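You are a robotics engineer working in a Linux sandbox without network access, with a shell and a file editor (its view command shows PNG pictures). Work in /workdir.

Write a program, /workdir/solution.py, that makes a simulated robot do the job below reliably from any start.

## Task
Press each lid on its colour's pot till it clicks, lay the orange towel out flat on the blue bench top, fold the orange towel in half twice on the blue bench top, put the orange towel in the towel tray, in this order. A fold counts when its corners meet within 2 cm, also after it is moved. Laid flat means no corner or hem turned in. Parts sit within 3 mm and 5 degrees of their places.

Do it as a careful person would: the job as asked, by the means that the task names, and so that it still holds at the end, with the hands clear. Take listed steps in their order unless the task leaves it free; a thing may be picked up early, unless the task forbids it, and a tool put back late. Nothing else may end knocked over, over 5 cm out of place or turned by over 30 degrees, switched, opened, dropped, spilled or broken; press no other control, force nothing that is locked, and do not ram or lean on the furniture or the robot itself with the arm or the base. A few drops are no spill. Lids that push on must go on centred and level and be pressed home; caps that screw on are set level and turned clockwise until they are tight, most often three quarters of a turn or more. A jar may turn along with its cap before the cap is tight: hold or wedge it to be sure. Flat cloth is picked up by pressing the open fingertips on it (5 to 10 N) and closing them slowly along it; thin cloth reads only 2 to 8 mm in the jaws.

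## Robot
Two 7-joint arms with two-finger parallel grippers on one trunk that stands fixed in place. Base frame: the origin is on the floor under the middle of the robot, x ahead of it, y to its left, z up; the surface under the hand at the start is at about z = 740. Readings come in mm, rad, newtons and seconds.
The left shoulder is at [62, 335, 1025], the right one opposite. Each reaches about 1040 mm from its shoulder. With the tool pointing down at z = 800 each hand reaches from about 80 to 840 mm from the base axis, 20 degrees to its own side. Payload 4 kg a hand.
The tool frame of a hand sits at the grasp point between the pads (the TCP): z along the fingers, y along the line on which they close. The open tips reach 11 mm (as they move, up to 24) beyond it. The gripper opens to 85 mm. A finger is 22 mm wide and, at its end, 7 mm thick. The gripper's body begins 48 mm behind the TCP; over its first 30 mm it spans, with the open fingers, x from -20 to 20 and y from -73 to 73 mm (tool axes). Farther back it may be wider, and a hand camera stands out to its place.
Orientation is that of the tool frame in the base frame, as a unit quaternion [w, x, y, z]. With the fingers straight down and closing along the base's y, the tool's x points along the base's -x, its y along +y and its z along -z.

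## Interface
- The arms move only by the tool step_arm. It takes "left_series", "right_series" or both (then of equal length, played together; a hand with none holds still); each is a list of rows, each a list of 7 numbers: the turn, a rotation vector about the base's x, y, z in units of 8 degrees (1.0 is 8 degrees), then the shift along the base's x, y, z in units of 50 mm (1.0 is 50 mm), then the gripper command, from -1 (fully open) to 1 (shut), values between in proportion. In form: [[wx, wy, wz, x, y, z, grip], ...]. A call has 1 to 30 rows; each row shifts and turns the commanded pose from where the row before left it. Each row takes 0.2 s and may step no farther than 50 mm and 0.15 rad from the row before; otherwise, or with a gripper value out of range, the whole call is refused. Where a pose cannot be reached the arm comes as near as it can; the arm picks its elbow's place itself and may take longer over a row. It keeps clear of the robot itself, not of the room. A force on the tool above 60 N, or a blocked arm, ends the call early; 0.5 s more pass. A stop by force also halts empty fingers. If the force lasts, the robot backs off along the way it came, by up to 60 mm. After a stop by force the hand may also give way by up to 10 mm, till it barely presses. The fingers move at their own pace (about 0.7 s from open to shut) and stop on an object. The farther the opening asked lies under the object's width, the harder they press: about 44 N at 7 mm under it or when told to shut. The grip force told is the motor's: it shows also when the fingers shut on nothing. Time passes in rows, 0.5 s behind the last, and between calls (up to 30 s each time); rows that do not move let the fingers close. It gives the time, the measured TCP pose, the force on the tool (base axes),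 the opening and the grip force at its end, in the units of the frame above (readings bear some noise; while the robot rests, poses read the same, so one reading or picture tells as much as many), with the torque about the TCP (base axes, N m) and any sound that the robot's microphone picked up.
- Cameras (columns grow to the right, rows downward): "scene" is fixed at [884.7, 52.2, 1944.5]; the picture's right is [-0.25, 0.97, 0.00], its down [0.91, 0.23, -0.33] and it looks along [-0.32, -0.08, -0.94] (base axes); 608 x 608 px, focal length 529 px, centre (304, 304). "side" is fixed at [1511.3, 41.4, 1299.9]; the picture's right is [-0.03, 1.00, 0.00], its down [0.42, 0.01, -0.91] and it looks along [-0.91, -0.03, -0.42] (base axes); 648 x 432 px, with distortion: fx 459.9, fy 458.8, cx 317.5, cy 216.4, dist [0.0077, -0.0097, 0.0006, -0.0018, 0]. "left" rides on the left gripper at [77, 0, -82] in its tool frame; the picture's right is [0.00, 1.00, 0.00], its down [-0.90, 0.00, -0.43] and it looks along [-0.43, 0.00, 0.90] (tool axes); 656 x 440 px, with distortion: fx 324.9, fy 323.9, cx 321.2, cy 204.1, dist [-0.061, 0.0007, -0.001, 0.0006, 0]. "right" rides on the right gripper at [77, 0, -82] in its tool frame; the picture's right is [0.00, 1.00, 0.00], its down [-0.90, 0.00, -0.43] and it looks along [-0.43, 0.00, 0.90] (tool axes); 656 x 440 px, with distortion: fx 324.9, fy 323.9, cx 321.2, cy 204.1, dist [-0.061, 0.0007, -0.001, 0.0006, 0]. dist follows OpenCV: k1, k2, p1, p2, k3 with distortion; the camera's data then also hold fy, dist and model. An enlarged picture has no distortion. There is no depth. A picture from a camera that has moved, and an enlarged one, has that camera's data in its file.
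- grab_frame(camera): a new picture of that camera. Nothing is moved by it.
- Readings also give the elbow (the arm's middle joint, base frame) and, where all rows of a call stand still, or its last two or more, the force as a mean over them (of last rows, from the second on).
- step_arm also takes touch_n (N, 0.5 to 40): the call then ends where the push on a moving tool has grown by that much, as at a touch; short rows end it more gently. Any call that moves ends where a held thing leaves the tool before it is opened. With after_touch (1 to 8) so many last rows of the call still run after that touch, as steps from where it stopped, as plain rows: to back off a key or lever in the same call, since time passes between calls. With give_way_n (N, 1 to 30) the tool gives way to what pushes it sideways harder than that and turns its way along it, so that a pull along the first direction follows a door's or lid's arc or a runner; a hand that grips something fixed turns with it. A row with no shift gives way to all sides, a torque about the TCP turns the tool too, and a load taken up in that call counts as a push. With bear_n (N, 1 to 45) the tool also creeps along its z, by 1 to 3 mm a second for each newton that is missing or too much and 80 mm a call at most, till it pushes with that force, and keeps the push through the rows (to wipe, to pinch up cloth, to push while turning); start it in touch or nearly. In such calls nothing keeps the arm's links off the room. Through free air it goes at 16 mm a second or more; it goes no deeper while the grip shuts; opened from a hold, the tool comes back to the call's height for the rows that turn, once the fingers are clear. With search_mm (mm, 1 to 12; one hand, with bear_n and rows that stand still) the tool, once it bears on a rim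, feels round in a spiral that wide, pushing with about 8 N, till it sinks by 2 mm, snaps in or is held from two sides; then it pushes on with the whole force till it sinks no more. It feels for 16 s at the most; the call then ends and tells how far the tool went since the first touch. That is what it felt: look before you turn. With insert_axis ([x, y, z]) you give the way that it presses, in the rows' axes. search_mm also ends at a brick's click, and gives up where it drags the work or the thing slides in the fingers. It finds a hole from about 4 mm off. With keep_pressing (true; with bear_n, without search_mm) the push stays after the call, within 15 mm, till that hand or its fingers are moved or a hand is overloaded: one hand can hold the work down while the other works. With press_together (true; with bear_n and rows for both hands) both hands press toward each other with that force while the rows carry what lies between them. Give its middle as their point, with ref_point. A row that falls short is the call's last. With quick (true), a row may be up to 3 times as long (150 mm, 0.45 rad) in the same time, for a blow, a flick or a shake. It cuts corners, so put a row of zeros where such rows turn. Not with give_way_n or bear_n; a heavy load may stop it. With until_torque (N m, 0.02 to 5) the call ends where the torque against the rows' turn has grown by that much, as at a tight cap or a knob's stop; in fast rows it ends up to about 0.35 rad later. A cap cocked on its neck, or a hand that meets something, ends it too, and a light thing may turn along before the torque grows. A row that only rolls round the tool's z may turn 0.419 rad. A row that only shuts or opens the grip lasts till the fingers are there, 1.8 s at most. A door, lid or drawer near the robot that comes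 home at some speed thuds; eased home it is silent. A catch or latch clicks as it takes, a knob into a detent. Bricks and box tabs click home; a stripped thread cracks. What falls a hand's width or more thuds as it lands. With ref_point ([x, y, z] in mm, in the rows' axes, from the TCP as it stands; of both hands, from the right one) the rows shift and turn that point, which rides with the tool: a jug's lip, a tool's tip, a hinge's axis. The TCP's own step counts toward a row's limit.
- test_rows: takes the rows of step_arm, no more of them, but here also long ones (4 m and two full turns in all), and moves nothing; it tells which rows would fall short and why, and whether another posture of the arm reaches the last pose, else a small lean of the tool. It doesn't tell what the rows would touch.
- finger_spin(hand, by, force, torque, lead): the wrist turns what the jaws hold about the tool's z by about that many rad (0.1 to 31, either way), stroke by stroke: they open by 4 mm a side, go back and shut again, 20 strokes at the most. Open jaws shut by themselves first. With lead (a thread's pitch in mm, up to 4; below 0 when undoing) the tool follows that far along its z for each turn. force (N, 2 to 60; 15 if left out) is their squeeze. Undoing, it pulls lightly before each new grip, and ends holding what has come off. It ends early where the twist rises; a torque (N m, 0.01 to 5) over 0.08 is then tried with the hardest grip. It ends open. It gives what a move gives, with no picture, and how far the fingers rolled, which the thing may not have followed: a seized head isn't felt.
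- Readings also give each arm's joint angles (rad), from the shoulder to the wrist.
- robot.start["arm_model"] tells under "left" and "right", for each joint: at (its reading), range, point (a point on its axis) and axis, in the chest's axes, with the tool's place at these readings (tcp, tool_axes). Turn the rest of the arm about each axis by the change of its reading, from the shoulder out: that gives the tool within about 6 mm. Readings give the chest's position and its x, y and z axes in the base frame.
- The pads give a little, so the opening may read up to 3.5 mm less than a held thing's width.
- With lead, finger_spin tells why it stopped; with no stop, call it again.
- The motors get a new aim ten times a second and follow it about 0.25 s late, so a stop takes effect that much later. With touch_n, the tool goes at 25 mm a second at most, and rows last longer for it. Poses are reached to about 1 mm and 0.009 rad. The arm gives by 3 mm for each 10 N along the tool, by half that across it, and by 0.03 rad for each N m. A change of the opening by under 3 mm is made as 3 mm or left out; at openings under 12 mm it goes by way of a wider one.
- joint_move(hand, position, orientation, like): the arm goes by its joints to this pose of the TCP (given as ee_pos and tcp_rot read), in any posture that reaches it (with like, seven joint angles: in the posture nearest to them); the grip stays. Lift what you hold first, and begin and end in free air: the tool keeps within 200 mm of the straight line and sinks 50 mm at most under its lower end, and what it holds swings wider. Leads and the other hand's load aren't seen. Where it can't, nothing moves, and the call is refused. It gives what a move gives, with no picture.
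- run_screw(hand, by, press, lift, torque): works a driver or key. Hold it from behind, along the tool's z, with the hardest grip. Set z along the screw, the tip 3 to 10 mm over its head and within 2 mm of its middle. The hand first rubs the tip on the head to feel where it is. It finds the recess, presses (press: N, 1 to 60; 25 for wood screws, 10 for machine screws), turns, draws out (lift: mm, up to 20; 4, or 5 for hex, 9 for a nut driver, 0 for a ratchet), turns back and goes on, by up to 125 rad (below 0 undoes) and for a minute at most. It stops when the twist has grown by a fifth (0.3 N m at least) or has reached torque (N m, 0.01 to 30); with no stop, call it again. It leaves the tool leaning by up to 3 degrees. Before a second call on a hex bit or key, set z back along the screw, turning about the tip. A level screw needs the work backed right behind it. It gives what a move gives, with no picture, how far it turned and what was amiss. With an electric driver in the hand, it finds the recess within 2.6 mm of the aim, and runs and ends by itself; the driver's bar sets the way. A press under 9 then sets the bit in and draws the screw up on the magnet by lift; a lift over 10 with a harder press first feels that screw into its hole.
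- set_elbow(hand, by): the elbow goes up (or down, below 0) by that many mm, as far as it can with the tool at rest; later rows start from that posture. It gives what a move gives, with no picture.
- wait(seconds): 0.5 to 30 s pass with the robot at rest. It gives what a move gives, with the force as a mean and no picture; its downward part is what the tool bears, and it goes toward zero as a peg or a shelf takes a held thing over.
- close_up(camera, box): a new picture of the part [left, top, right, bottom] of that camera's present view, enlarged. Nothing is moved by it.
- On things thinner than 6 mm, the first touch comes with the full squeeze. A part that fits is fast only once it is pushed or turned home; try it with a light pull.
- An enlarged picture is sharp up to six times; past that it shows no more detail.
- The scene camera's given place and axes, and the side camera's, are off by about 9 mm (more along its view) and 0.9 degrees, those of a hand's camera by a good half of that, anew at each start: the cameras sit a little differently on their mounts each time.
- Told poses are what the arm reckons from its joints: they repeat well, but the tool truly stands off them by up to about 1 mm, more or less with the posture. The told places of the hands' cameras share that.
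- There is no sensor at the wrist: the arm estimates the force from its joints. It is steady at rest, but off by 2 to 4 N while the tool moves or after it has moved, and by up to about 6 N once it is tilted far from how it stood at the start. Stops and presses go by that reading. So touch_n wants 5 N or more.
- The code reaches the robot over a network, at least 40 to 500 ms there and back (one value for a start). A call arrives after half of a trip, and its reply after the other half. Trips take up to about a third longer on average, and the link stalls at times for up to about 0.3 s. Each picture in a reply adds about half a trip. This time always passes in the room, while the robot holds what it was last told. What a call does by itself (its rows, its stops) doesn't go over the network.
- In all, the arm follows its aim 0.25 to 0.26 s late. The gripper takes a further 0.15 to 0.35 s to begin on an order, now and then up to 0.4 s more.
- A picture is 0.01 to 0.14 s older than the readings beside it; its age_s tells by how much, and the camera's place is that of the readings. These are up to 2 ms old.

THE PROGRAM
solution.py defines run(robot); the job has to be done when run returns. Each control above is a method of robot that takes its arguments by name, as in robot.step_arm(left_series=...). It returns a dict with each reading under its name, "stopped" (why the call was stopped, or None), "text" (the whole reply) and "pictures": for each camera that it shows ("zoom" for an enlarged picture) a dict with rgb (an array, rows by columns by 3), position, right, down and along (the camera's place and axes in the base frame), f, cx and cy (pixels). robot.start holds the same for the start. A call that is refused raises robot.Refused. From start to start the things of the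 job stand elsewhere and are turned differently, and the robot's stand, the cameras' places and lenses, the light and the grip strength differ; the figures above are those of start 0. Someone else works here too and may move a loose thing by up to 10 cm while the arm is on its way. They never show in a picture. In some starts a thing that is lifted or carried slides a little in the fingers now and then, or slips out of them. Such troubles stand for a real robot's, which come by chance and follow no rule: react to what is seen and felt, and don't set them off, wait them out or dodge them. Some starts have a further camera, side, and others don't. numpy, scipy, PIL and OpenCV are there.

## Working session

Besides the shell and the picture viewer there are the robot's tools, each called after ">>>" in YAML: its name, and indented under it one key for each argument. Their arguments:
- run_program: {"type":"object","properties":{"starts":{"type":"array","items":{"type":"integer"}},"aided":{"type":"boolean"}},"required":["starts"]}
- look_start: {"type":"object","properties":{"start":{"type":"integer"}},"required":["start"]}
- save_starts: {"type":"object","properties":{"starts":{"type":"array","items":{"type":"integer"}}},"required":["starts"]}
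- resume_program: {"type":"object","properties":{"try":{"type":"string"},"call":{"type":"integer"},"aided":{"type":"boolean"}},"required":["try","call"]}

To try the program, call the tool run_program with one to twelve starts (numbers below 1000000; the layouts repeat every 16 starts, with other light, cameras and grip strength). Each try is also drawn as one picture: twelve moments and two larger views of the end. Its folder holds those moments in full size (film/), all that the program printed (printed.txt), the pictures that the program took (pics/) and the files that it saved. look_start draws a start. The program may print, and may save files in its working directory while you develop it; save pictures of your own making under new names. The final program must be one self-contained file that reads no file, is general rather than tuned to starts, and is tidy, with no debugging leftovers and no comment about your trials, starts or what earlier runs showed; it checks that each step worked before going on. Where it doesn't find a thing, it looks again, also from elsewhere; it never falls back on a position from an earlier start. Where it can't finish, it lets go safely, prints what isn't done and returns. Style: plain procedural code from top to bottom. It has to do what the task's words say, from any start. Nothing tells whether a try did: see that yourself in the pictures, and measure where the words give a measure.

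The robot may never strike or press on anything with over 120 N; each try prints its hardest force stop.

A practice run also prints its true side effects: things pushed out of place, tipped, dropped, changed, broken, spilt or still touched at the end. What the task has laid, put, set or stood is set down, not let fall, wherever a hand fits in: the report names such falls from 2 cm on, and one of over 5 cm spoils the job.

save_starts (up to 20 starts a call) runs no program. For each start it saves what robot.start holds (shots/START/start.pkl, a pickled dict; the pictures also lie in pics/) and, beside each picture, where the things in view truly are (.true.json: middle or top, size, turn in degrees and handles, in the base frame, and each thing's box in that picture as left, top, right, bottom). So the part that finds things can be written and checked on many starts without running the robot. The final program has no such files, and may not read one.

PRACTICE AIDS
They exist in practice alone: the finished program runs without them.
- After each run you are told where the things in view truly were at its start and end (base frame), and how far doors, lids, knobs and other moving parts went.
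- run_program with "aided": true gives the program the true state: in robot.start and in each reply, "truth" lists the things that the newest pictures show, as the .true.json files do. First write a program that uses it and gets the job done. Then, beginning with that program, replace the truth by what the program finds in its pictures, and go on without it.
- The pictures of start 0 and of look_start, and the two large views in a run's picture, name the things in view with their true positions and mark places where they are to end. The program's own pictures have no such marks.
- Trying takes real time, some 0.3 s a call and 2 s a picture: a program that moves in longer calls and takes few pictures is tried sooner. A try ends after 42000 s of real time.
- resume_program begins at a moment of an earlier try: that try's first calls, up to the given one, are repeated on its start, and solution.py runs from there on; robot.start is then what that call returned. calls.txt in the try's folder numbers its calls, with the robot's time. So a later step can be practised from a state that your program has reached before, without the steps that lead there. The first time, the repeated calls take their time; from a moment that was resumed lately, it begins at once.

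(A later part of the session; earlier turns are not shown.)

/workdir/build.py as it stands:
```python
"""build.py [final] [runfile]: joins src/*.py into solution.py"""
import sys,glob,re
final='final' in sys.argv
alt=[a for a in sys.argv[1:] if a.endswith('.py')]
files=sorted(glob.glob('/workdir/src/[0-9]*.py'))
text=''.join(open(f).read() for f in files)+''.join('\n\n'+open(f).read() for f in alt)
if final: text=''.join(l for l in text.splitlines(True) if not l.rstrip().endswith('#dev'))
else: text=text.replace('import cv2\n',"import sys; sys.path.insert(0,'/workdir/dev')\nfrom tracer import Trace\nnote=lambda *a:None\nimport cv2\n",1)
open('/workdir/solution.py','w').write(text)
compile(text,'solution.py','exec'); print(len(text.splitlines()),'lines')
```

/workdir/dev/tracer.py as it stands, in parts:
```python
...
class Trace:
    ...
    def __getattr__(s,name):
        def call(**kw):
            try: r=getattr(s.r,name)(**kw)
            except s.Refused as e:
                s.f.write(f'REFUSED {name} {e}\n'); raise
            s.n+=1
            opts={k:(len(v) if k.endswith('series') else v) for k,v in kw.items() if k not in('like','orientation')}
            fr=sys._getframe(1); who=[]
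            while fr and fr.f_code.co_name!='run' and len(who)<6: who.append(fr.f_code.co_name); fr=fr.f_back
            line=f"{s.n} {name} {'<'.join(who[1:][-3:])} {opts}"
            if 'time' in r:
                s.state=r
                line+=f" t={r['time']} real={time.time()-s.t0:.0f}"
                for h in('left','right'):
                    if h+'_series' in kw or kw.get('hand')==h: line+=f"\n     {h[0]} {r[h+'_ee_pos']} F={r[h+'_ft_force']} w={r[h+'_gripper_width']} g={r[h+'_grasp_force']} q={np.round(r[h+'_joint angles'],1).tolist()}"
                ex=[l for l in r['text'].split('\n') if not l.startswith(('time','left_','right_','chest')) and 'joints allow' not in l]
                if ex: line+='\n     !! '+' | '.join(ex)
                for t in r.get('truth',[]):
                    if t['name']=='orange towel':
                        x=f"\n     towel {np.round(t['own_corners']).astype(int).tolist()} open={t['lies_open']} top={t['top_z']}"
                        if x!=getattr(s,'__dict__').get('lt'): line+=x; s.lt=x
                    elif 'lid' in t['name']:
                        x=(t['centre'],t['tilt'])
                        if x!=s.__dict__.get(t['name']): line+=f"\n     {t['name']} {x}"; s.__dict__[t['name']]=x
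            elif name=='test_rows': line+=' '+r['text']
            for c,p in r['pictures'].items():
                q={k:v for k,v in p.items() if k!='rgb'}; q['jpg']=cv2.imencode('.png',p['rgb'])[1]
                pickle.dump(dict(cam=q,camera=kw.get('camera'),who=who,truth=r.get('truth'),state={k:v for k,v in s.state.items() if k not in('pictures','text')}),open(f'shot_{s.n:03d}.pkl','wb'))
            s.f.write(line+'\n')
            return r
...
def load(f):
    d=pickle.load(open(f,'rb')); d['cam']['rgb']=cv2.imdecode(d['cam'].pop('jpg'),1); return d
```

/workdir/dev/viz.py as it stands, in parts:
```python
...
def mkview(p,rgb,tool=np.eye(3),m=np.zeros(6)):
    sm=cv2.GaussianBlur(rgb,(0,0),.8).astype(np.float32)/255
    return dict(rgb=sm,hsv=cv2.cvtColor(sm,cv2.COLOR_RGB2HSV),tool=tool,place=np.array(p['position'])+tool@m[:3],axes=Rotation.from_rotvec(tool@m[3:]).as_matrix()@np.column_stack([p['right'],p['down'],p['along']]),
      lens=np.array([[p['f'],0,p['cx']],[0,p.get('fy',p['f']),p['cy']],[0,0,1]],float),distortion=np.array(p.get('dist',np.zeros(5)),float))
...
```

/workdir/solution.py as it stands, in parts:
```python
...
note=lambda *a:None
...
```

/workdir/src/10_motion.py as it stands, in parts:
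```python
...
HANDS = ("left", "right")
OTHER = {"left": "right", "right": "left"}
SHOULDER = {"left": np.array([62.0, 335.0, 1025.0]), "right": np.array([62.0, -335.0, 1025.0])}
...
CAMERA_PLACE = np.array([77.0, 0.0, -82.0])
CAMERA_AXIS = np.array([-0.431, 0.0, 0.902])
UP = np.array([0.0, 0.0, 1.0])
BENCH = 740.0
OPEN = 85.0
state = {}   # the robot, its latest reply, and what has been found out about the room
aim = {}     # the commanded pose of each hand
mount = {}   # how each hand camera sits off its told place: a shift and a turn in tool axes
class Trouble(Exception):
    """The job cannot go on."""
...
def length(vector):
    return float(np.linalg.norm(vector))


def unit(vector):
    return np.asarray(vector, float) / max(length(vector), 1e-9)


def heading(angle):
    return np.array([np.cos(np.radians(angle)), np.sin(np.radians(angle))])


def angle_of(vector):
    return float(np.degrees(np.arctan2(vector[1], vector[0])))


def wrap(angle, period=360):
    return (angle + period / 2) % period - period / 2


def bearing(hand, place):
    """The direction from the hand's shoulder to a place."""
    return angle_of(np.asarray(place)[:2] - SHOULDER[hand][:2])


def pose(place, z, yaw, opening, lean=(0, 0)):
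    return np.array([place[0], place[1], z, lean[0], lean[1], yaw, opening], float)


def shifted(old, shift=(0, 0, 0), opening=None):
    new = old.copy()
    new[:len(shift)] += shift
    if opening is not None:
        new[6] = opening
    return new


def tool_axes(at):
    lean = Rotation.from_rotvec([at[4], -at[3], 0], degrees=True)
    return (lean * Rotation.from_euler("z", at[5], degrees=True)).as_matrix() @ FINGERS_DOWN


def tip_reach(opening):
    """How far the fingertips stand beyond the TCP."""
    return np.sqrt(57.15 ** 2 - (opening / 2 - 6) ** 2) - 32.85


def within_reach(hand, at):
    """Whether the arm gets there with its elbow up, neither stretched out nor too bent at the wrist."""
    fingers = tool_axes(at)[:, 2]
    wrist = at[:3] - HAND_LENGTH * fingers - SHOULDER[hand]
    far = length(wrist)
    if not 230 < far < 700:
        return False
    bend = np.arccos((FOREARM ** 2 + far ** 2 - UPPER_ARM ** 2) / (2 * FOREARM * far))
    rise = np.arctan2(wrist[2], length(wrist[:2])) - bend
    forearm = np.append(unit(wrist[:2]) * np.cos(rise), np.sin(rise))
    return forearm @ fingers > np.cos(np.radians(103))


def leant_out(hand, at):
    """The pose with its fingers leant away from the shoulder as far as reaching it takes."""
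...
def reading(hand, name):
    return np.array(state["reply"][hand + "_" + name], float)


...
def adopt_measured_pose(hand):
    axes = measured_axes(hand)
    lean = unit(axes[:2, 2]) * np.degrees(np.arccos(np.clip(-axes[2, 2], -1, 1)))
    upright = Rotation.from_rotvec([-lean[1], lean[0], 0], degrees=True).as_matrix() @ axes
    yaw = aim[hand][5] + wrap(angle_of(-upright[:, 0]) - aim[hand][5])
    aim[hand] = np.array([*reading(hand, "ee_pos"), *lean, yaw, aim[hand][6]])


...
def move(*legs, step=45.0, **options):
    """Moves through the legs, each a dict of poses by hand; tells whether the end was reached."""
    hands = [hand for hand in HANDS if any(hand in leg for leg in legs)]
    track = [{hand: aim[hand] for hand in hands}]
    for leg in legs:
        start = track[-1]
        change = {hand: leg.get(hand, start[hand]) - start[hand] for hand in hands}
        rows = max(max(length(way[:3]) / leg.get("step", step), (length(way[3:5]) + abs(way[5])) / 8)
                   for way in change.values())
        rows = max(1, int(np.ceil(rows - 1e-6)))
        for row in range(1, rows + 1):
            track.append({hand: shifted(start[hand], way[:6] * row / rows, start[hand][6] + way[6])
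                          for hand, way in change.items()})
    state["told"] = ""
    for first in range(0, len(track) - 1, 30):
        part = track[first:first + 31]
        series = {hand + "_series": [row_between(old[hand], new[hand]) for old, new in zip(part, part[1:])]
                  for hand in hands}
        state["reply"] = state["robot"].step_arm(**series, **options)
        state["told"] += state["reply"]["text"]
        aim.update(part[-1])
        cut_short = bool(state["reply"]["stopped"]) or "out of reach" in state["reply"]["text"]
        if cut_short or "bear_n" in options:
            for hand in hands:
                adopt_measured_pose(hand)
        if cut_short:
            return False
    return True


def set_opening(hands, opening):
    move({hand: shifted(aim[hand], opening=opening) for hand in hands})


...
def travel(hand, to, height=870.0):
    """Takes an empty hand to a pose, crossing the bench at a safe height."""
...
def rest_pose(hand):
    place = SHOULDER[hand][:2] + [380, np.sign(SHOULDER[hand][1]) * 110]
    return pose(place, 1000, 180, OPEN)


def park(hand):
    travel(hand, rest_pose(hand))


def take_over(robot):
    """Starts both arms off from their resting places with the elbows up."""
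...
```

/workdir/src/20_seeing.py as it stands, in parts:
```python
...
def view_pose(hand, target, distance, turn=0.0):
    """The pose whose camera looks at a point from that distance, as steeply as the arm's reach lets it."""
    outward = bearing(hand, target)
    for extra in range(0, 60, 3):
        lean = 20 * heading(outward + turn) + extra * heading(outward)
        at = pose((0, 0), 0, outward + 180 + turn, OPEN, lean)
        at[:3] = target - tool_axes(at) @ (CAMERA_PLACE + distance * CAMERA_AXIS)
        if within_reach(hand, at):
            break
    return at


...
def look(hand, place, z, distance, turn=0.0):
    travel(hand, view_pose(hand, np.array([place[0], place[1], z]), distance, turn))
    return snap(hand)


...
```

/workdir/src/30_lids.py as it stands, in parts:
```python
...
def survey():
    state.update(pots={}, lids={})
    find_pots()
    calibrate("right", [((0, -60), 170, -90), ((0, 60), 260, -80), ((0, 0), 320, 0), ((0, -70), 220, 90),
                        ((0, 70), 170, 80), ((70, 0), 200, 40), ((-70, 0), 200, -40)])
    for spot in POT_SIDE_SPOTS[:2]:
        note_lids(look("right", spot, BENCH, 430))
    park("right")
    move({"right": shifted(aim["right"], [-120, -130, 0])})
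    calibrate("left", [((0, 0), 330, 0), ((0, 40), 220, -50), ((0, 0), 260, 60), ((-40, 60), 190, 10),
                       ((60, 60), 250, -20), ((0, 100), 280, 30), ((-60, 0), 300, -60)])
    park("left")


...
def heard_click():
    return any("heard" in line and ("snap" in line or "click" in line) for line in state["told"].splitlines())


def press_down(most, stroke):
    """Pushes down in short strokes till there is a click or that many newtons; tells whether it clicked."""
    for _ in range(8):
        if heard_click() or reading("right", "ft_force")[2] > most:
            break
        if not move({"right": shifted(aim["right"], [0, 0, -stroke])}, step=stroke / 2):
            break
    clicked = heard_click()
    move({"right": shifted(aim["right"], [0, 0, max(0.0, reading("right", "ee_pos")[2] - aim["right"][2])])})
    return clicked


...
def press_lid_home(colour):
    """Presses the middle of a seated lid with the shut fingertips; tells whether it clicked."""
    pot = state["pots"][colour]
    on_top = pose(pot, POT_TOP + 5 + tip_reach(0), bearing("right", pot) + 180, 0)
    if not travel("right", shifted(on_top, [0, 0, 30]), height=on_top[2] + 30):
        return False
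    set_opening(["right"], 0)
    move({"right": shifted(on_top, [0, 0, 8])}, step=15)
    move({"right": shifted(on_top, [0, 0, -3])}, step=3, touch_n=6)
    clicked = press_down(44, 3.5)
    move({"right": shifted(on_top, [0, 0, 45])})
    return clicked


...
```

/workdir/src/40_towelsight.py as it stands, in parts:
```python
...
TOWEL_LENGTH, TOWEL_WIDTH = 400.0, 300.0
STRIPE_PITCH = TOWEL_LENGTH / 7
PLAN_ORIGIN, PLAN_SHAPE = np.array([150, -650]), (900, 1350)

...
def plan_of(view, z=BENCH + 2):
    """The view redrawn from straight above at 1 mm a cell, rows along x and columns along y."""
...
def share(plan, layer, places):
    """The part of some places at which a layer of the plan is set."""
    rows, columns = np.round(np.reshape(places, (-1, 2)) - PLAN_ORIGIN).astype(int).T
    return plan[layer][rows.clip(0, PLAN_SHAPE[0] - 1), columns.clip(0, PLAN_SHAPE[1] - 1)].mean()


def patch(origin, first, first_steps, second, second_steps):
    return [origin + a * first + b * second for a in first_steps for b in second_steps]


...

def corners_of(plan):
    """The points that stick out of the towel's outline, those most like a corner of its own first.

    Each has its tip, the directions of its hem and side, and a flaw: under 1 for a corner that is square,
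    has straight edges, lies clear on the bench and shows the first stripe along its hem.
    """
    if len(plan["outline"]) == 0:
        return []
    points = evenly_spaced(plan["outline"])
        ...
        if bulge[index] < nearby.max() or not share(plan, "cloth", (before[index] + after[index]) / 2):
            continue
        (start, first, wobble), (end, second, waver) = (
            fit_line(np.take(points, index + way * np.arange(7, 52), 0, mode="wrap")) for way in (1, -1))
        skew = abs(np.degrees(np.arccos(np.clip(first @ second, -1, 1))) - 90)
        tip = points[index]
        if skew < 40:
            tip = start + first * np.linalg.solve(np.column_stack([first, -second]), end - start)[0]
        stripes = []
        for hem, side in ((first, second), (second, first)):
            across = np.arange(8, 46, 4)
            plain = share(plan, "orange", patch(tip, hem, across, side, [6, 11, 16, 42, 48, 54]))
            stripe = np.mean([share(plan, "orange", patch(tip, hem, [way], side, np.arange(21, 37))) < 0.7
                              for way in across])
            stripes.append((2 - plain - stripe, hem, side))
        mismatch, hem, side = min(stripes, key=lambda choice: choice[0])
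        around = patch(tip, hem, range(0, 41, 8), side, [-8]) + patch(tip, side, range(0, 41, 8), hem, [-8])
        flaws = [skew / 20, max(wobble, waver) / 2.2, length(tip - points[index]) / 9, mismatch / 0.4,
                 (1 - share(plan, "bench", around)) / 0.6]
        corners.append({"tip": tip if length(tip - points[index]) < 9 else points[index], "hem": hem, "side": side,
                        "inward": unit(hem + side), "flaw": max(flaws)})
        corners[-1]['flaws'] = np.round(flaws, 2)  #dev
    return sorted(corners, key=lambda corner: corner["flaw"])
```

View /workdir/v/a.png

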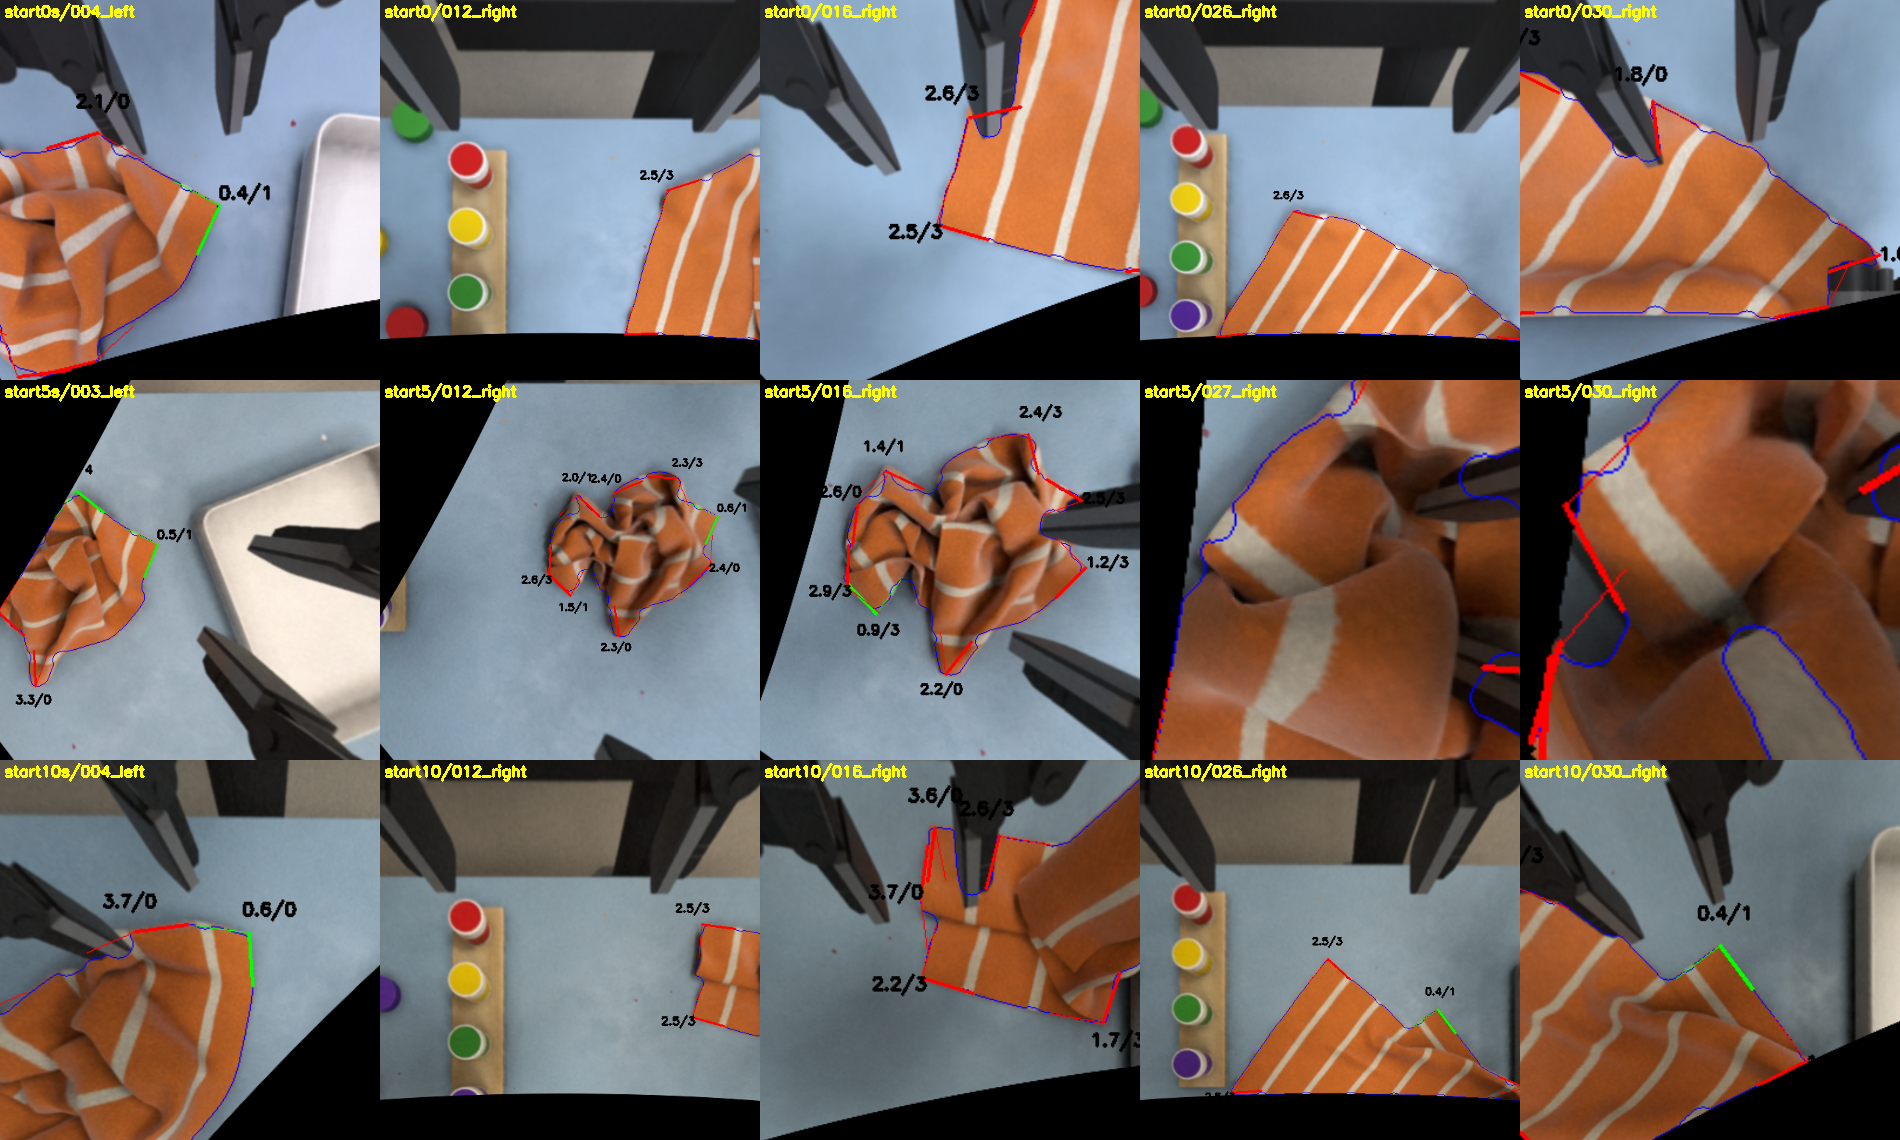

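```bash
cd /workdir && python3 - <<'E'
s=open('src/40_towelsight.py').read()
a=s.index('        stripes = []'); b=s.index('        around = patch')
s=s[:a]+'''        mismatch, hem, side = min(((stripe_mismatch(plan, tip, hem, side), hem, side)
                                   for hem, side in ((first, second), (second, first))), key=lambda fit: fit[0])
'''+s[b:]
s=s.replace('''def corners_of(plan):''','''def stripe_mismatch(plan, tip, hem, side):
    """Near 0 where a corner is plain along that hem and then shows one stripe running with it."""
    profile = np.array([share(plan, "orange", patch(tip, hem, range(7, 45, 2), side, [way])) for way in range(70)])
    stripe = 18 + np.argmin(profile[18:56])
    return profile[stripe] + 1 - profile[5:stripe - 10].mean()


def corners_of(plan):''')
s=s.replace('mismatch / 0.4','mismatch / 0.5').replace('STRIPE_PITCH = TOWEL_LENGTH / 7\n','')
open('src/40_towelsight.py','w').write(s)
t=open('dev/tracer.py').read()
t=t.replace("pickle.dump(dict(cam=q,","pickle.dump(dict(mount=dict(sys._getframe(1).f_globals.get('mount',{})),cam=q,")
t=t.replace("line=f\"{s.n} {name} {'<'.join(who[1:][-3:])} {opts}\"","line=f\"{s.n} {name[:4]} {'<'.join(w for w in who if w not in('move','<genexpr>'))} {' '.join(f'{k[:5]}={v}' for k,v in opts.items())}\"")
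t=t.replace("len(who)<6","len(who)<4")
open('dev/tracer.py','w').write(t)
E
python3 build.py && python3 - <<'E'
import sys; sys.path.insert(0,'/workdir/dev')
from viz import *
import time
for run in ['005_start0','005_start5','005_start10']:
    for f in sorted(glob.glob(f'/workdir/runs/{run}/pics/0[0-3]*_[lr]*.png')):
        if '/000_' in f: continue
        v=mkview(json.load(open(f[:-3]+'json')),cv2.imread(f)[...,::-1].copy()); t=time.time()
        print(f[-28:],[(np.round(c['tip']).tolist(),c['flaws'].tolist()) for c in s.corners_of(s.plan_of(v)) if c['flaw']<1.2],round(time.time()-t,2))
E
grep -n "bear_n" -B3 -A3 runs/005_start0/solution.py | head -40; python3 - <<'E'
import pickle,glob,numpy as np,cv2
import sys; sys.path.insert(0,'/workdir/dev')
from viz import *
# bench / tray / floor colours in the start pictures
for st in range(0,16,2):
    d=pickle.load(open(f'/workdir/shots/{st}/start.pkl','rb'))
    print(st,list(d['pictures']),d['left_ee_pos'])
E
```

```text
633 lines
005_start0/pics/004_left.png [([525.0, 133.0], [0.16, 0.41, 0.28, 0.0, 0.0])] 0.13
05_start0/pics/012_right.png [([622.0, -207.0], [0.9, 0.32, 0.4, 0.0, 0.97])] 0.09
05_start0/pics/016_right.png [([618.0, -209.0], [0.08, 0.35, 0.35, 0.0, 0.0])] 0.09
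05_start0/pics/026_right.png [([488.0, -269.0], [1.05, 0.43, 0.65, 0.0, 0.0])] 0.08
05_start0/pics/030_right.png [([505.0, -304.0], [0.64, 0.36, 0.49, 0.0, 0.83]), ([608.0, -356.0], [0.46, 0.36, 0.19, 0.0, 0.97])] 0.11
005_start5/pics/003_left.png [([461.0, 129.0], [0.18, 0.54, 0.12, 0.0, 0.0]), ([392.0, 25.0], [0.03, 0.6, 0.7, 0.89, 0.83])] 0.09
05_start5/pics/012_right.png [([456.0, 146.0], [0.07, 0.62, 0.18, 0.42, 0.0])] 0.12
05_start5/pics/016_right.png [([575.0, -83.0], [0.53, 0.87, 0.69, 0.11, 0.0]), ([525.0, 143.0], [0.01, 0.99, 0.54, 0.0, 0.42])] 0.12
05_start5/pics/027_right.png [([370.0, 78.0], [0.97, 0.82, 0.71, 0.84, 0.97])] 0.14
05_start5/pics/030_right.png [([477.0, -120.0], [0.8, 1.09, 0.59, 0.0, 0.97])] 0.16
05_start10/pics/004_left.png [([474.0, 28.0], [0.61, 0.46, 0.37, 0.0, 0.0]), ([696.0, -54.0], [0.04, 0.54, 0.7, 0.0, 0.56]), ([589.0, -235.0], [0.86, 0.69, 0.48, 0.95, 0.0])] 0.11
5_start10/pics/012_right.png [([564.0, -65.0], [0.09, 0.32, 0.28, 0.0, 0.0]), ([439.0, -52.0], [0.15, 0.39, 0.59, 0.0, 0.0])] 0.08
5_start10/pics/016_right.png [([567.0, -57.0], [0.05, 0.34, 0.28, 0.0, 0.0])] 0.11
5_start10/pics/026_right.png [([518.0, -163.0], [0.21, 0.33, 0.24, 0.0, 0.0]), ([594.0, 3.0], [0.03, 0.44, 0.2, 0.0, 0.0])] 0.08
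5_start10/pics/030_right.png [([599.0, 8.0], [0.06, 0.35, 0.17, 0.0, 0.0]), ([672.0, -263.0], [0.09, 0.22, 0.1, 0.0, 0.83]), ([695.0, 80.0], [0.49, 0.07, 0.2, 0.86, 0.83])] 0.09
13-    go({h:P(h,[*g,775])},{h:P(h,[*g,765]),'step':6})
14-    tr=legs([{h:(None,None,W),'n':2},{h:(None,None,W/2)},{h:(None,None,0)}])
15-    z=S.pos[h].copy()
16:    play(tr,bear_n=7); tw('pinched')
17-    S.pos[h]=z+[0,0,S.pos[h][2]-z[2]-3]
18-def run(robot):
19-    init(robot)
0 ['scene', 'right', 'left', 'side'] [541.7, 43.3, 1081.8]
2 ['scene', 'right', 'left', 'side'] [412.3, 203.1, 1093.6]
4 ['scene', 'right', 'left', 'side'] [526.2, 135.1, 1023.2]
6 ['scene', 'right', 'left', 'side'] [522.5, 146.5, 1026.9]
8 ['scene', 'right', 'left', 'side'] [376.0, 14.9, 1035.9]
10 ['scene', 'right', 'left', 'side'] [537.7, 78.6, 1013.6]
12 ['scene', 'right', 'left', 'side'] [447.3, 106.1, 1056.4]
14 ['scene', 'right', 'left', 'side'] [375.4, 26.3, 1008.9]
```

```bash
cd /workdir && python3 - <<'E'
s=open('src/10_motion.py').read()
s=s.replace('''CAMERA_AXIS = np.array([-0.431, 0.0, 0.902])''','''SIGHT_LINE = np.array([-0.218, 0.0, 0.976])   # through the middle of what the fingers leave free of a picture''')
s=s.replace('''        aim.update(part[-1])
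        cut_short = bool(state["reply"]["stopped"]) or "out of reach" in state["reply"]["text"]
        if cut_short or "bear_n" in options:
            for hand in hands:
                adopt_measured_pose(hand)
        if cut_short:
            return False
    return True
''','''        aim.update(part[-1])
        cut_short = bool(state["reply"]["stopped"]) or "out of reach" in state["reply"]["text"]
        if cut_short:
            break
    for hand in hands:
        adopt_measured_pose(hand)
    return not cut_short
''')
s=s.replace('''        rows = max(1, int(np.ceil(rows - 1e-6)))''','''        rows = max(leg.get("rows", 1), int(np.ceil(rows - 1e-6)))''')
s=s.replace('''    """Moves through the legs, each a dict of poses by hand; tells whether the end was reached."""''','''    """Moves through the legs and tells whether the end was reached.

    A leg is a dict of poses by hand. It may also set its own "step" a row, or its least number of "rows".
    """''')
s=s.replace('''    place = SHOULDER[hand][:2] + [380, np.sign(SHOULDER[hand][1]) * 110]
    return pose(place, 1000, 180, OPEN)''','''    place = SHOULDER[hand][:2] + [330, SIDE[hand] * 220]
    return pose(place, 1000, bearing(hand, place) + 180, OPEN)''')
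s=s.replace('''OTHER = {''','''SIDE = {"left": 1, "right": -1}
OTHER = {''')
s=s.replace('230 < far < 700','230 < far < 712')
s=s.replace('aim = {}     # the commanded pose of each hand','aim = {}     # the pose that each hand was last brought to')
open('src/10_motion.py','w').write(s)
s=open('src/20_seeing.py').read()
s=s.replace('lean = 20 * heading','lean = 12.6 * heading').replace('CAMERA_AXIS','SIGHT_LINE')
open('src/20_seeing.py','w').write(s)
s=open('src/30_lids.py').read()
s=s.replace('''    clicked = heard_click()
    move({"right": shifted(aim["right"], [0, 0, max(0.0, reading("right", "ee_pos")[2] - aim["right"][2])])})
    return clicked
''','''    return heard_click()
''')
s=s.replace('''    move({"right": shifted(aim["right"], [-120, -130, 0])})
''','''    move({"right": shifted(aim["right"], [-100, -60, 0])})
''')
s=s.replace('''    move({"right": shifted(on_top, [0, 0, 45])})''','''    move({"right": shifted(on_top, [0, 0, 60])})''')
s=s.replace('''[((0, -60), 170, -90), ((0, 60), 260, -80), ((0, 0), 320, 0), ((0, -70), 220, 90),
                        ((0, 70), 170, 80), ((70, 0), 200, 40), ((-70, 0), 200, -40)]''','''[((0, -70), 190, -90), ((0, 40), 260, -80), ((0, 0), 380, 0), ((0, -40), 230, 90),
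                        ((0, 70), 190, 80), ((70, 0), 220, 40), ((-70, 0), 220, -40)]''')
s=s.replace('''[((0, 0), 330, 0), ((0, 40), 220, -50), ((0, 0), 260, 60), ((-40, 60), 190, 10),
                       ((60, 60), 250, -20), ((0, 100), 280, 30), ((-60, 0), 300, -60)]''','''[((0, 0), 330, 0), ((0, 20), 230, -50), ((0, 0), 280, 60), ((-40, 30), 200, 10),
                       ((60, 30), 260, -20), ((0, 60), 300, 30), ((-60, 0), 320, -60)]''')
open('src/30_lids.py','w').write(s)
s=open('src/40_towelsight.py').read()
s=s.replace('around)) / 0.6','around)) / 0.4')
open('src/40_towelsight.py','w').write(s)
E
cat > src/50_spread.py <<'E'


# ---------------------------------------------------------------- handling the towel

PINCH_OPENING, PINCH_DEPTH = 38.0, 24.0   # the jaws' middle goes that far in from a corner's tip
HANGING = 520.0                           # from this height the towel hangs clear of the bench


class Lost(Exception):
    """The towel is not in the fingers that should hold it."""


def cross(first, second):
    return first[0] * second[1] - first[1] * second[0]


def thickness(hand):
    return float(reading(hand, "gripper_width"))


def tips_pose(place, height, yaw, opening, lean):
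    """The pose that has its fingertips over a place, their lowest edge that high above the bench."""
    at = pose(place, BENCH + height + 11 * np.sin(np.radians(length(lean))), yaw, opening, lean)
    return shifted(at, -tool_axes(at)[:, 2] * tip_reach(opening))


def pinch_pose(hand, place, inward, height, opening=PINCH_OPENING):
    """A pose that closes along `inward` with both fingertips level, or as near that as the reach allows."""
    outward = bearing(hand, place)
    wanted = wrap(angle_of(inward) + 180 + 90 * SIDE[hand] - outward - 180)
    if abs(wanted) > 135:
        wanted = wrap(wanted + 180)
    for swivel in (0, 15, 30, 45, 60, 75, 90):
        turn = wanted - np.sign(wrap(wanted, 180)) * min(swivel, abs(wrap(wanted, 180)))
        across = heading(outward + wrap(turn, 180))
        for lean in range(0, 25 + swivel // 3, 2):
            at = tips_pose(place, height, outward + 180 + turn, opening, lean * across)
            if within_reach(hand, at) and within_reach(hand, shifted(at, [0, 0, 40])):
                return at
    raise Lost


def pinch(hand, place, inward, height=3.0):
    """Presses the open fingertips on the cloth, closes them and tells whether cloth came between them."""
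    at = pinch_pose(hand, place, inward, height)
    if not travel(hand, shifted(at, [0, 0, 40]), height=at[2] + 90):
        return False
    move({hand: shifted(at, [0, 0, 12])}, {hand: at, "step": 6})
    at = aim[hand]
    move({hand: at, "rows": 2}, {hand: shifted(at, opening=at[6] / 2)}, {hand: shifted(at, opening=0)}, bear_n=7)
    state["twist"][hand] = angle_of(inward) - aim[hand][5]
    note('pinched', hand, np.round(place), thickness(hand))  #dev
    if thickness(hand) < 0.8:
        let_go([hand])
        return False
    return True


def pinch_corner(hand, corner, height=3.0):
    return pinch(hand, corner["tip"] + PINCH_DEPTH * corner["inward"], corner["inward"], height)


def let_go(hands, opening=60.0):
    set_opening(hands, opening)
    move({hand: leant_out(hand, shifted(aim[hand], [0, 0, np.clip(870 - aim[hand][2], 0, 70)])) for hand in hands},
         step=20)


def holding(hand, place, height, inward):
    """The pose that holds the pinched cloth over a place, leading away from the fingers along `inward`."""
    outward = bearing(hand, place)
    yaw = outward + 180 + np.clip(wrap(angle_of(inward) - state["twist"][hand] - outward - 180), -140, 140)
    for lean in range(0, 72, 2):
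        at = tips_pose(place, height, yaw, 0, lean * heading(outward))
        if within_reach(hand, at):
            break
    return at


def carry(*legs, step=45.0):
    """Moves hands that hold the towel, and makes sure that they still do."""
    arrived = move(*legs, step=step)
    if not arrived or any(thickness(hand) < 0.8 for hand in HANDS if any(hand in leg for leg in legs)):
        raise Lost


def both_holding(x, height, span, inward_x):
    """Both hands side by side over the middle of the free strip of bench."""
    return {hand: holding(hand, (x, state["middle"] + SIDE[hand] * span / 2), height, (inward_x, -SIDE[hand]))
            for hand in HANDS}


# ---------------------------------------------------------------- laying it out flat

def examine(hand, corner):
    """Looks straight down on a point of the outline from close by; gives it as seen from there, or None."""
    turn = wrap(pinch_pose(hand, corner["tip"], corner["inward"], 0)[5] - bearing(hand, corner["tip"]) - 180)
    plan = plan_of(look(hand, corner["tip"] + 10 * corner["inward"], BENCH, 250, np.clip(turn, -90, 90)))
    close = [other for other in corners_of(plan) if length(other["tip"] - corner["tip"]) < 35]
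    note('examine', hand, np.round(corner['tip']), [(np.round(c['tip']), c['flaws']) for c in close])  #dev
    return close[0] if close else None


def overview(hand="left"):
    """A plan of the whole towel, wherever it lies."""
    middle = np.array([state["near"] + 230, state["middle"]])
    for shift in ((0, 0), (0, 200), (0, -200), (200, 0), (0, 400), (0, -400)):
        place = middle + shift
        for _ in range(3):
            eye = "left" if place[1] > -60 else "right"
            park_if_near(OTHER[eye])
            plan = plan_of(look(eye, place, BENCH, 520, -SIDE[eye] * 90 - bearing(eye, place)))
            if len(plan["outline"]) == 0:
                break
            seen = (plan["outline"].min(0) + plan["outline"].max(0)) / 2
            if abs(seen[1] - place[1]) < 30 and abs(seen[0] - place[0]) < 110:
                break
            place = seen
        if len(plan["outline"]):
            return plan
    raise Trouble("the towel was not found")


def park_if_near(hand):
    if length(aim[hand][:3] - rest_pose(hand)[:3]) > 30:
        park(hand)


def take_hold(plan):
    """Pinches the towel at its best corner, or at whatever sticks out; gives the hand and the corner."""
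    for corner in corners_of(plan)[:4]:
        hand = "left" if corner["inward"][1] < 0 else "right"
        park_if_near(OTHER[hand])
        corner = examine(hand, corner)
        if corner and pinch_corner(hand, corner, 3.0 if corner["flaw"] < 1 else 25.0):
            return hand, corner
    raise Lost


def hanging_pose(hand):
    return holding(hand, (state["near"] + 210, state["middle"] - SIDE[hand] * 130), HANGING, (0, -SIDE[hand]))


def take_lowest_corner(hand):
    """Hangs the towel from a hand, trails its lowest corner out on the bench, and pinches it with the other."""
    other, x = OTHER[hand], state["near"] + 210
    rise = leant_out(hand, shifted(aim[hand], [0, 0, max(0.0, 930 - aim[hand][2])]))
    park_if_near(other)
    carry({hand: rise}, {hand: hanging_pose(hand)}, {"rows": 3})
    carry({hand: holding(hand, (x, state["middle"] + SIDE[hand] * 210), 215, (0, -SIDE[hand]))}, step=30)
    expected = np.array([x, state["middle"] - SIDE[hand] * 110])
    plan = plan_of(look(other, expected, BENCH, 400, SIDE[hand] * 90 - bearing(other, expected)))
    trailing = [corner for corner in corners_of(plan) if SIDE[hand] * (corner["tip"][1] - expected[1]) < 130
                and SIDE[hand] * corner["inward"][1] > -0.2]
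    note('trailing', [(np.round(c['tip']), c['flaws']) for c in trailing])  #dev
    trailing.sort(key=lambda corner: 60 * min(max(corner["flaw"], 1), 2) + SIDE[hand] * corner["tip"][1])
    for corner in trailing[:2]:
        corner = examine(other, corner)
        if corner and pinch_corner(other, corner, 3.0 if corner["flaw"] < 1 else 15.0):
            return corner
    return None


def take_hem(newest, corner):
    """From a hold on two opposite corners, lays the towel down as a triangle and moves one hand to its peak.

    The peak on top shares a hem with one of the held corners, and that one is kept. Gives the hand that
    keeps its hold, and whether the other has got the peak.
    """
    keeper = newest if SIDE[newest] * cross(corner["inward"], corner["hem"]) > 0 else OTHER[newest]
    free, near = OTHER[keeper], state["near"]
    carry(both_holding(near + 280, 300, 380, 0))
    carry(both_holding(near + 390, 300, 435, 0), {"rows": 2}, step=30)
    side_view()  #dev
    carry(both_holding(near + 330, 220, 435, 0), both_holding(near + 70, 75, 435, 0), step=28)
    let_go([free])
    expected = np.array([near + 280, state["middle"] + SIDE[keeper] * 70])
    peaks = [peak for peak in corners_of(plan_of(look(free, expected, BENCH, 380)))
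             if length(peak["tip"] - expected) < 110 and peak["flaw"] < 1.6]
    note('peaks', keeper, np.round(expected), [(np.round(c['tip']), c['flaws']) for c in peaks])  #dev
    for peak in peaks:
        to_keeper = aim[keeper][:2] - peak["tip"]
        if peak["hem"] @ unit(to_keeper) > 0.85 and length(to_keeper) < TOWEL_WIDTH + 10:
            peak = examine(free, peak)
            if peak and peak["flaw"] < 1.3 and pinch_corner(free, peak):
                return keeper, True
    return keeper, False


def lay_from_hem():
    """Hangs the towel from its hem before the bench and draws it over the edge onto the top."""
    near, span = state["near"], 250.0
    carry({hand: leant_out(hand, shifted(aim[hand], [0, 0, 60])) for hand in HANDS},
          both_holding(near + 150, 300, span - 25, -1), both_holding(near + 100, 440, span - 10, -1))
    for s_ in (span, span + 8, span + 16): carry(both_holding(near + 100, 440, s_, -1), {"rows": 3}); note('span', s_)  #dev
    side_view()  #dev
    carry(both_holding(near - 35, 430, span, -1), both_holding(near - 35, 320, span, -1), step=30)
    end = {hand: shifted(pinch_pose(hand, (near + 403, state["middle"] + SIDE[hand] * span / 2),
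                                    (-1, -SIDE[hand]), 5, 0.0)) for hand in HANDS}
    carry(both_holding(near + 140, 200, span, -1), both_holding(near + 330, 45, span, -1), end, step=25)
    let_go(HANDS)


def flat_corners(plan):
    """The four corners in turn if the towel lies flat and open, else None."""
    corners = [corner["tip"] for corner in corners_of(plan) if corner["flaw"] < 1.3]
    note('flat?', [(np.round(c['tip']), c['flaws']) for c in corners_of(plan)])  #dev
    if len(corners) != 4:
        return None
    middle = np.mean(corners, 0)
    corners = np.array(sorted(corners, key=lambda tip: angle_of(tip - middle)))
    sides = np.sort(np.linalg.norm(corners - np.roll(corners, 1, 0), axis=1))
    area = cv2.contourArea(plan["outline"].astype(np.float32)) / (TOWEL_LENGTH * TOWEL_WIDTH)
    note('sides', np.round(sides), 'area', round(area, 3))  #dev
    full_size = np.all(np.abs(sides - np.repeat([TOWEL_WIDTH, TOWEL_LENGTH], 2)) < 14)
    return corners if full_size and area > 0.95 else None


def spread_once(plan):
    hand, held = take_hold(plan)
    for _ in range(5):
        corner = take_lowest_corner(hand)
        if corner is None:
            continue
        newest = OTHER[hand]
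        if held["flaw"] < 1 and corner["flaw"] < 1:
            keeper, got_peak = take_hem(newest, corner)
            if got_peak:
                return lay_from_hem()
            hand, held = keeper, corner if keeper == newest else held
        else:
            carry(both_holding(state["near"] + 210, 380, 330, 0))
            let_go([hand])
            hand, held = newest, corner
    raise Lost


def put_down():
    """Lowers whatever the hands still hold onto the free strip of bench and lets go of it."""
    holders = [hand for hand in HANDS if aim[hand][6] == 0 and thickness(hand) >= 0.8]
    if len(holders) == 2:
        move(both_holding(state["near"] + 330, 330, 200, 0))
    for hand in HANDS:
        if hand not in holders[:1]:
            let_go([hand])
            park(hand)
    for hand in holders[:1]:
        inward = (0, -SIDE[hand])
        move({hand: holding(hand, (state["near"] + 400, state["middle"]), 420, inward)},
             {hand: holding(hand, (state["near"] + 110, state["middle"]), 40, inward), "step": 30})
        let_go([hand])


def spread_towel():
    """Gives the corners of the towel once it lies flat."""
    state["twist"] = {}
    for _ in range(3):
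        plan = overview()
        corners = flat_corners(plan)
        if corners is not None:
            return corners
        try:
            spread_once(plan)
        except Lost:
            note('LOST')  #dev
            put_down()
    raise Trouble("the towel was not laid out flat")
E
cat > dev/exp1.py <<'E'
def side_view():
    state["robot"].grab_frame(camera="side")
def truth(name):
    for t in state['reply'].get('truth',[]):
        if t['name']==name: return t
def dev_zone():
    import os,json,glob
    n=int(os.getcwd().split('start')[-1]); state['n']=n; T={}
    for f in sorted(glob.glob(f'/workdir/shots/{n%16}/pics/*.true.json')):
        d=json.load(open(f)); T.update({t['name']:t for t in (d if isinstance(d,list) else d['things'])})
    b=T['blue bench top']['top']; t=T['tray']; a=np.radians(t['yaw'])
    edge=t['top'][1]-120*abs(np.sin(a))-150*abs(np.cos(a))
    state['near']=b[0]-350; state['middle']=(edge+b[1]-270)/2; state['T']=T
    note('zone',state['near'],state['middle'],edge-b[1]+270)
def run(robot):
    robot = Trace(robot); globals()['note'] = robot.note
    take_over(robot); dev_zone()
    survey()
    park('right')
    look('left',(520,280),BENCH,520,-70)
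    look('left',state['T']['tray']['top'],BENCH+35,520,-70)
    try:
        c=spread_towel(); note('FLAT',np.round(c).tolist())
    except Trouble as e: note('TROUBLE',e)
E
python3 build.py dev/exp1.py && python3 - <<'E'
import sys; sys.path.insert(0,'/workdir')
import solution as s, numpy as np
np.set_printoptions(suppress=True,linewidth=150)
for near,mid in [(380,-200),(230,0),(380,-90),(230,-143)]:
    s.state.update(near=near,middle=mid,twist={'left':-270,'right':-90})
    for h in s.HANDS:
        ps=[s.hanging_pose(h),s.both_holding(near+390,300,435,0)[h],s.both_holding(near+70,75,435,0)[h],s.both_holding(near-35,430,250,-1)[h],s.both_holding(near+330,45,250,-1)[h],s.pinch_pose(h,(near+403,mid+s.SIDE[h]*125),(-1,-s.SIDE[h]),5,0.),s.view_pose(h,np.array([near+230,mid,740]),520,-s.SIDE[h]*90-s.bearing(h,(near+230,mid)))]
        print(near,mid,h[0],' '.join(str(np.round(p[3:6]).astype(int))+('' if s.within_reach(h,p) else 'X') for p in ps))
E
```

```text
927 lines
380 -200 l [ 36 -45 180] [ 24 -11 180] [  0   0 180] [  3  -5 135] [ 10  -6 135] [ 17 -17 135] [  6 -19  90]
380 -200 r [ 21  11 180] [ 16  -2 180] [  0   0 180] [  0   0 225] [  0   0 225] [  3   3 225] [  3  13 270]
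230 0 l [ 16 -20 180] [  0   0 180] [  0   0 180] [  0   0 135] [  0   0 135] [  0   0 135] [  0 -13  90]
230 0 r [ 16  20 180] [  0   0 180] [  0   0 180] [  0   0 225] [  0   0 225] [  0   0 225] [  0  13 270]
380 -90 l [ 32 -33 180] [ 19  -6 180] [  0   0 180] [  1  -1 135] [  2  -1 135] [ 11 -11 135] [  5 -16  90]
380 -90 r [ 26  19 180] [ 16   1 180] [  0   0 180] [  0   0 225] [  0   0 225] [  4   4 225] [  3  14 270]
230 -143 l [ 21 -34 180] [  0   0 180] [  0   0 180] [  0   0 135] [  0   0 135] [  0   0 135] [  0 -13  90]
230 -143 r [ 14  12 180] [  0   0 180] [  0   0 180] [  5   3 225] [  0   0 225] [  0   0 225] [  0  13 270]
```

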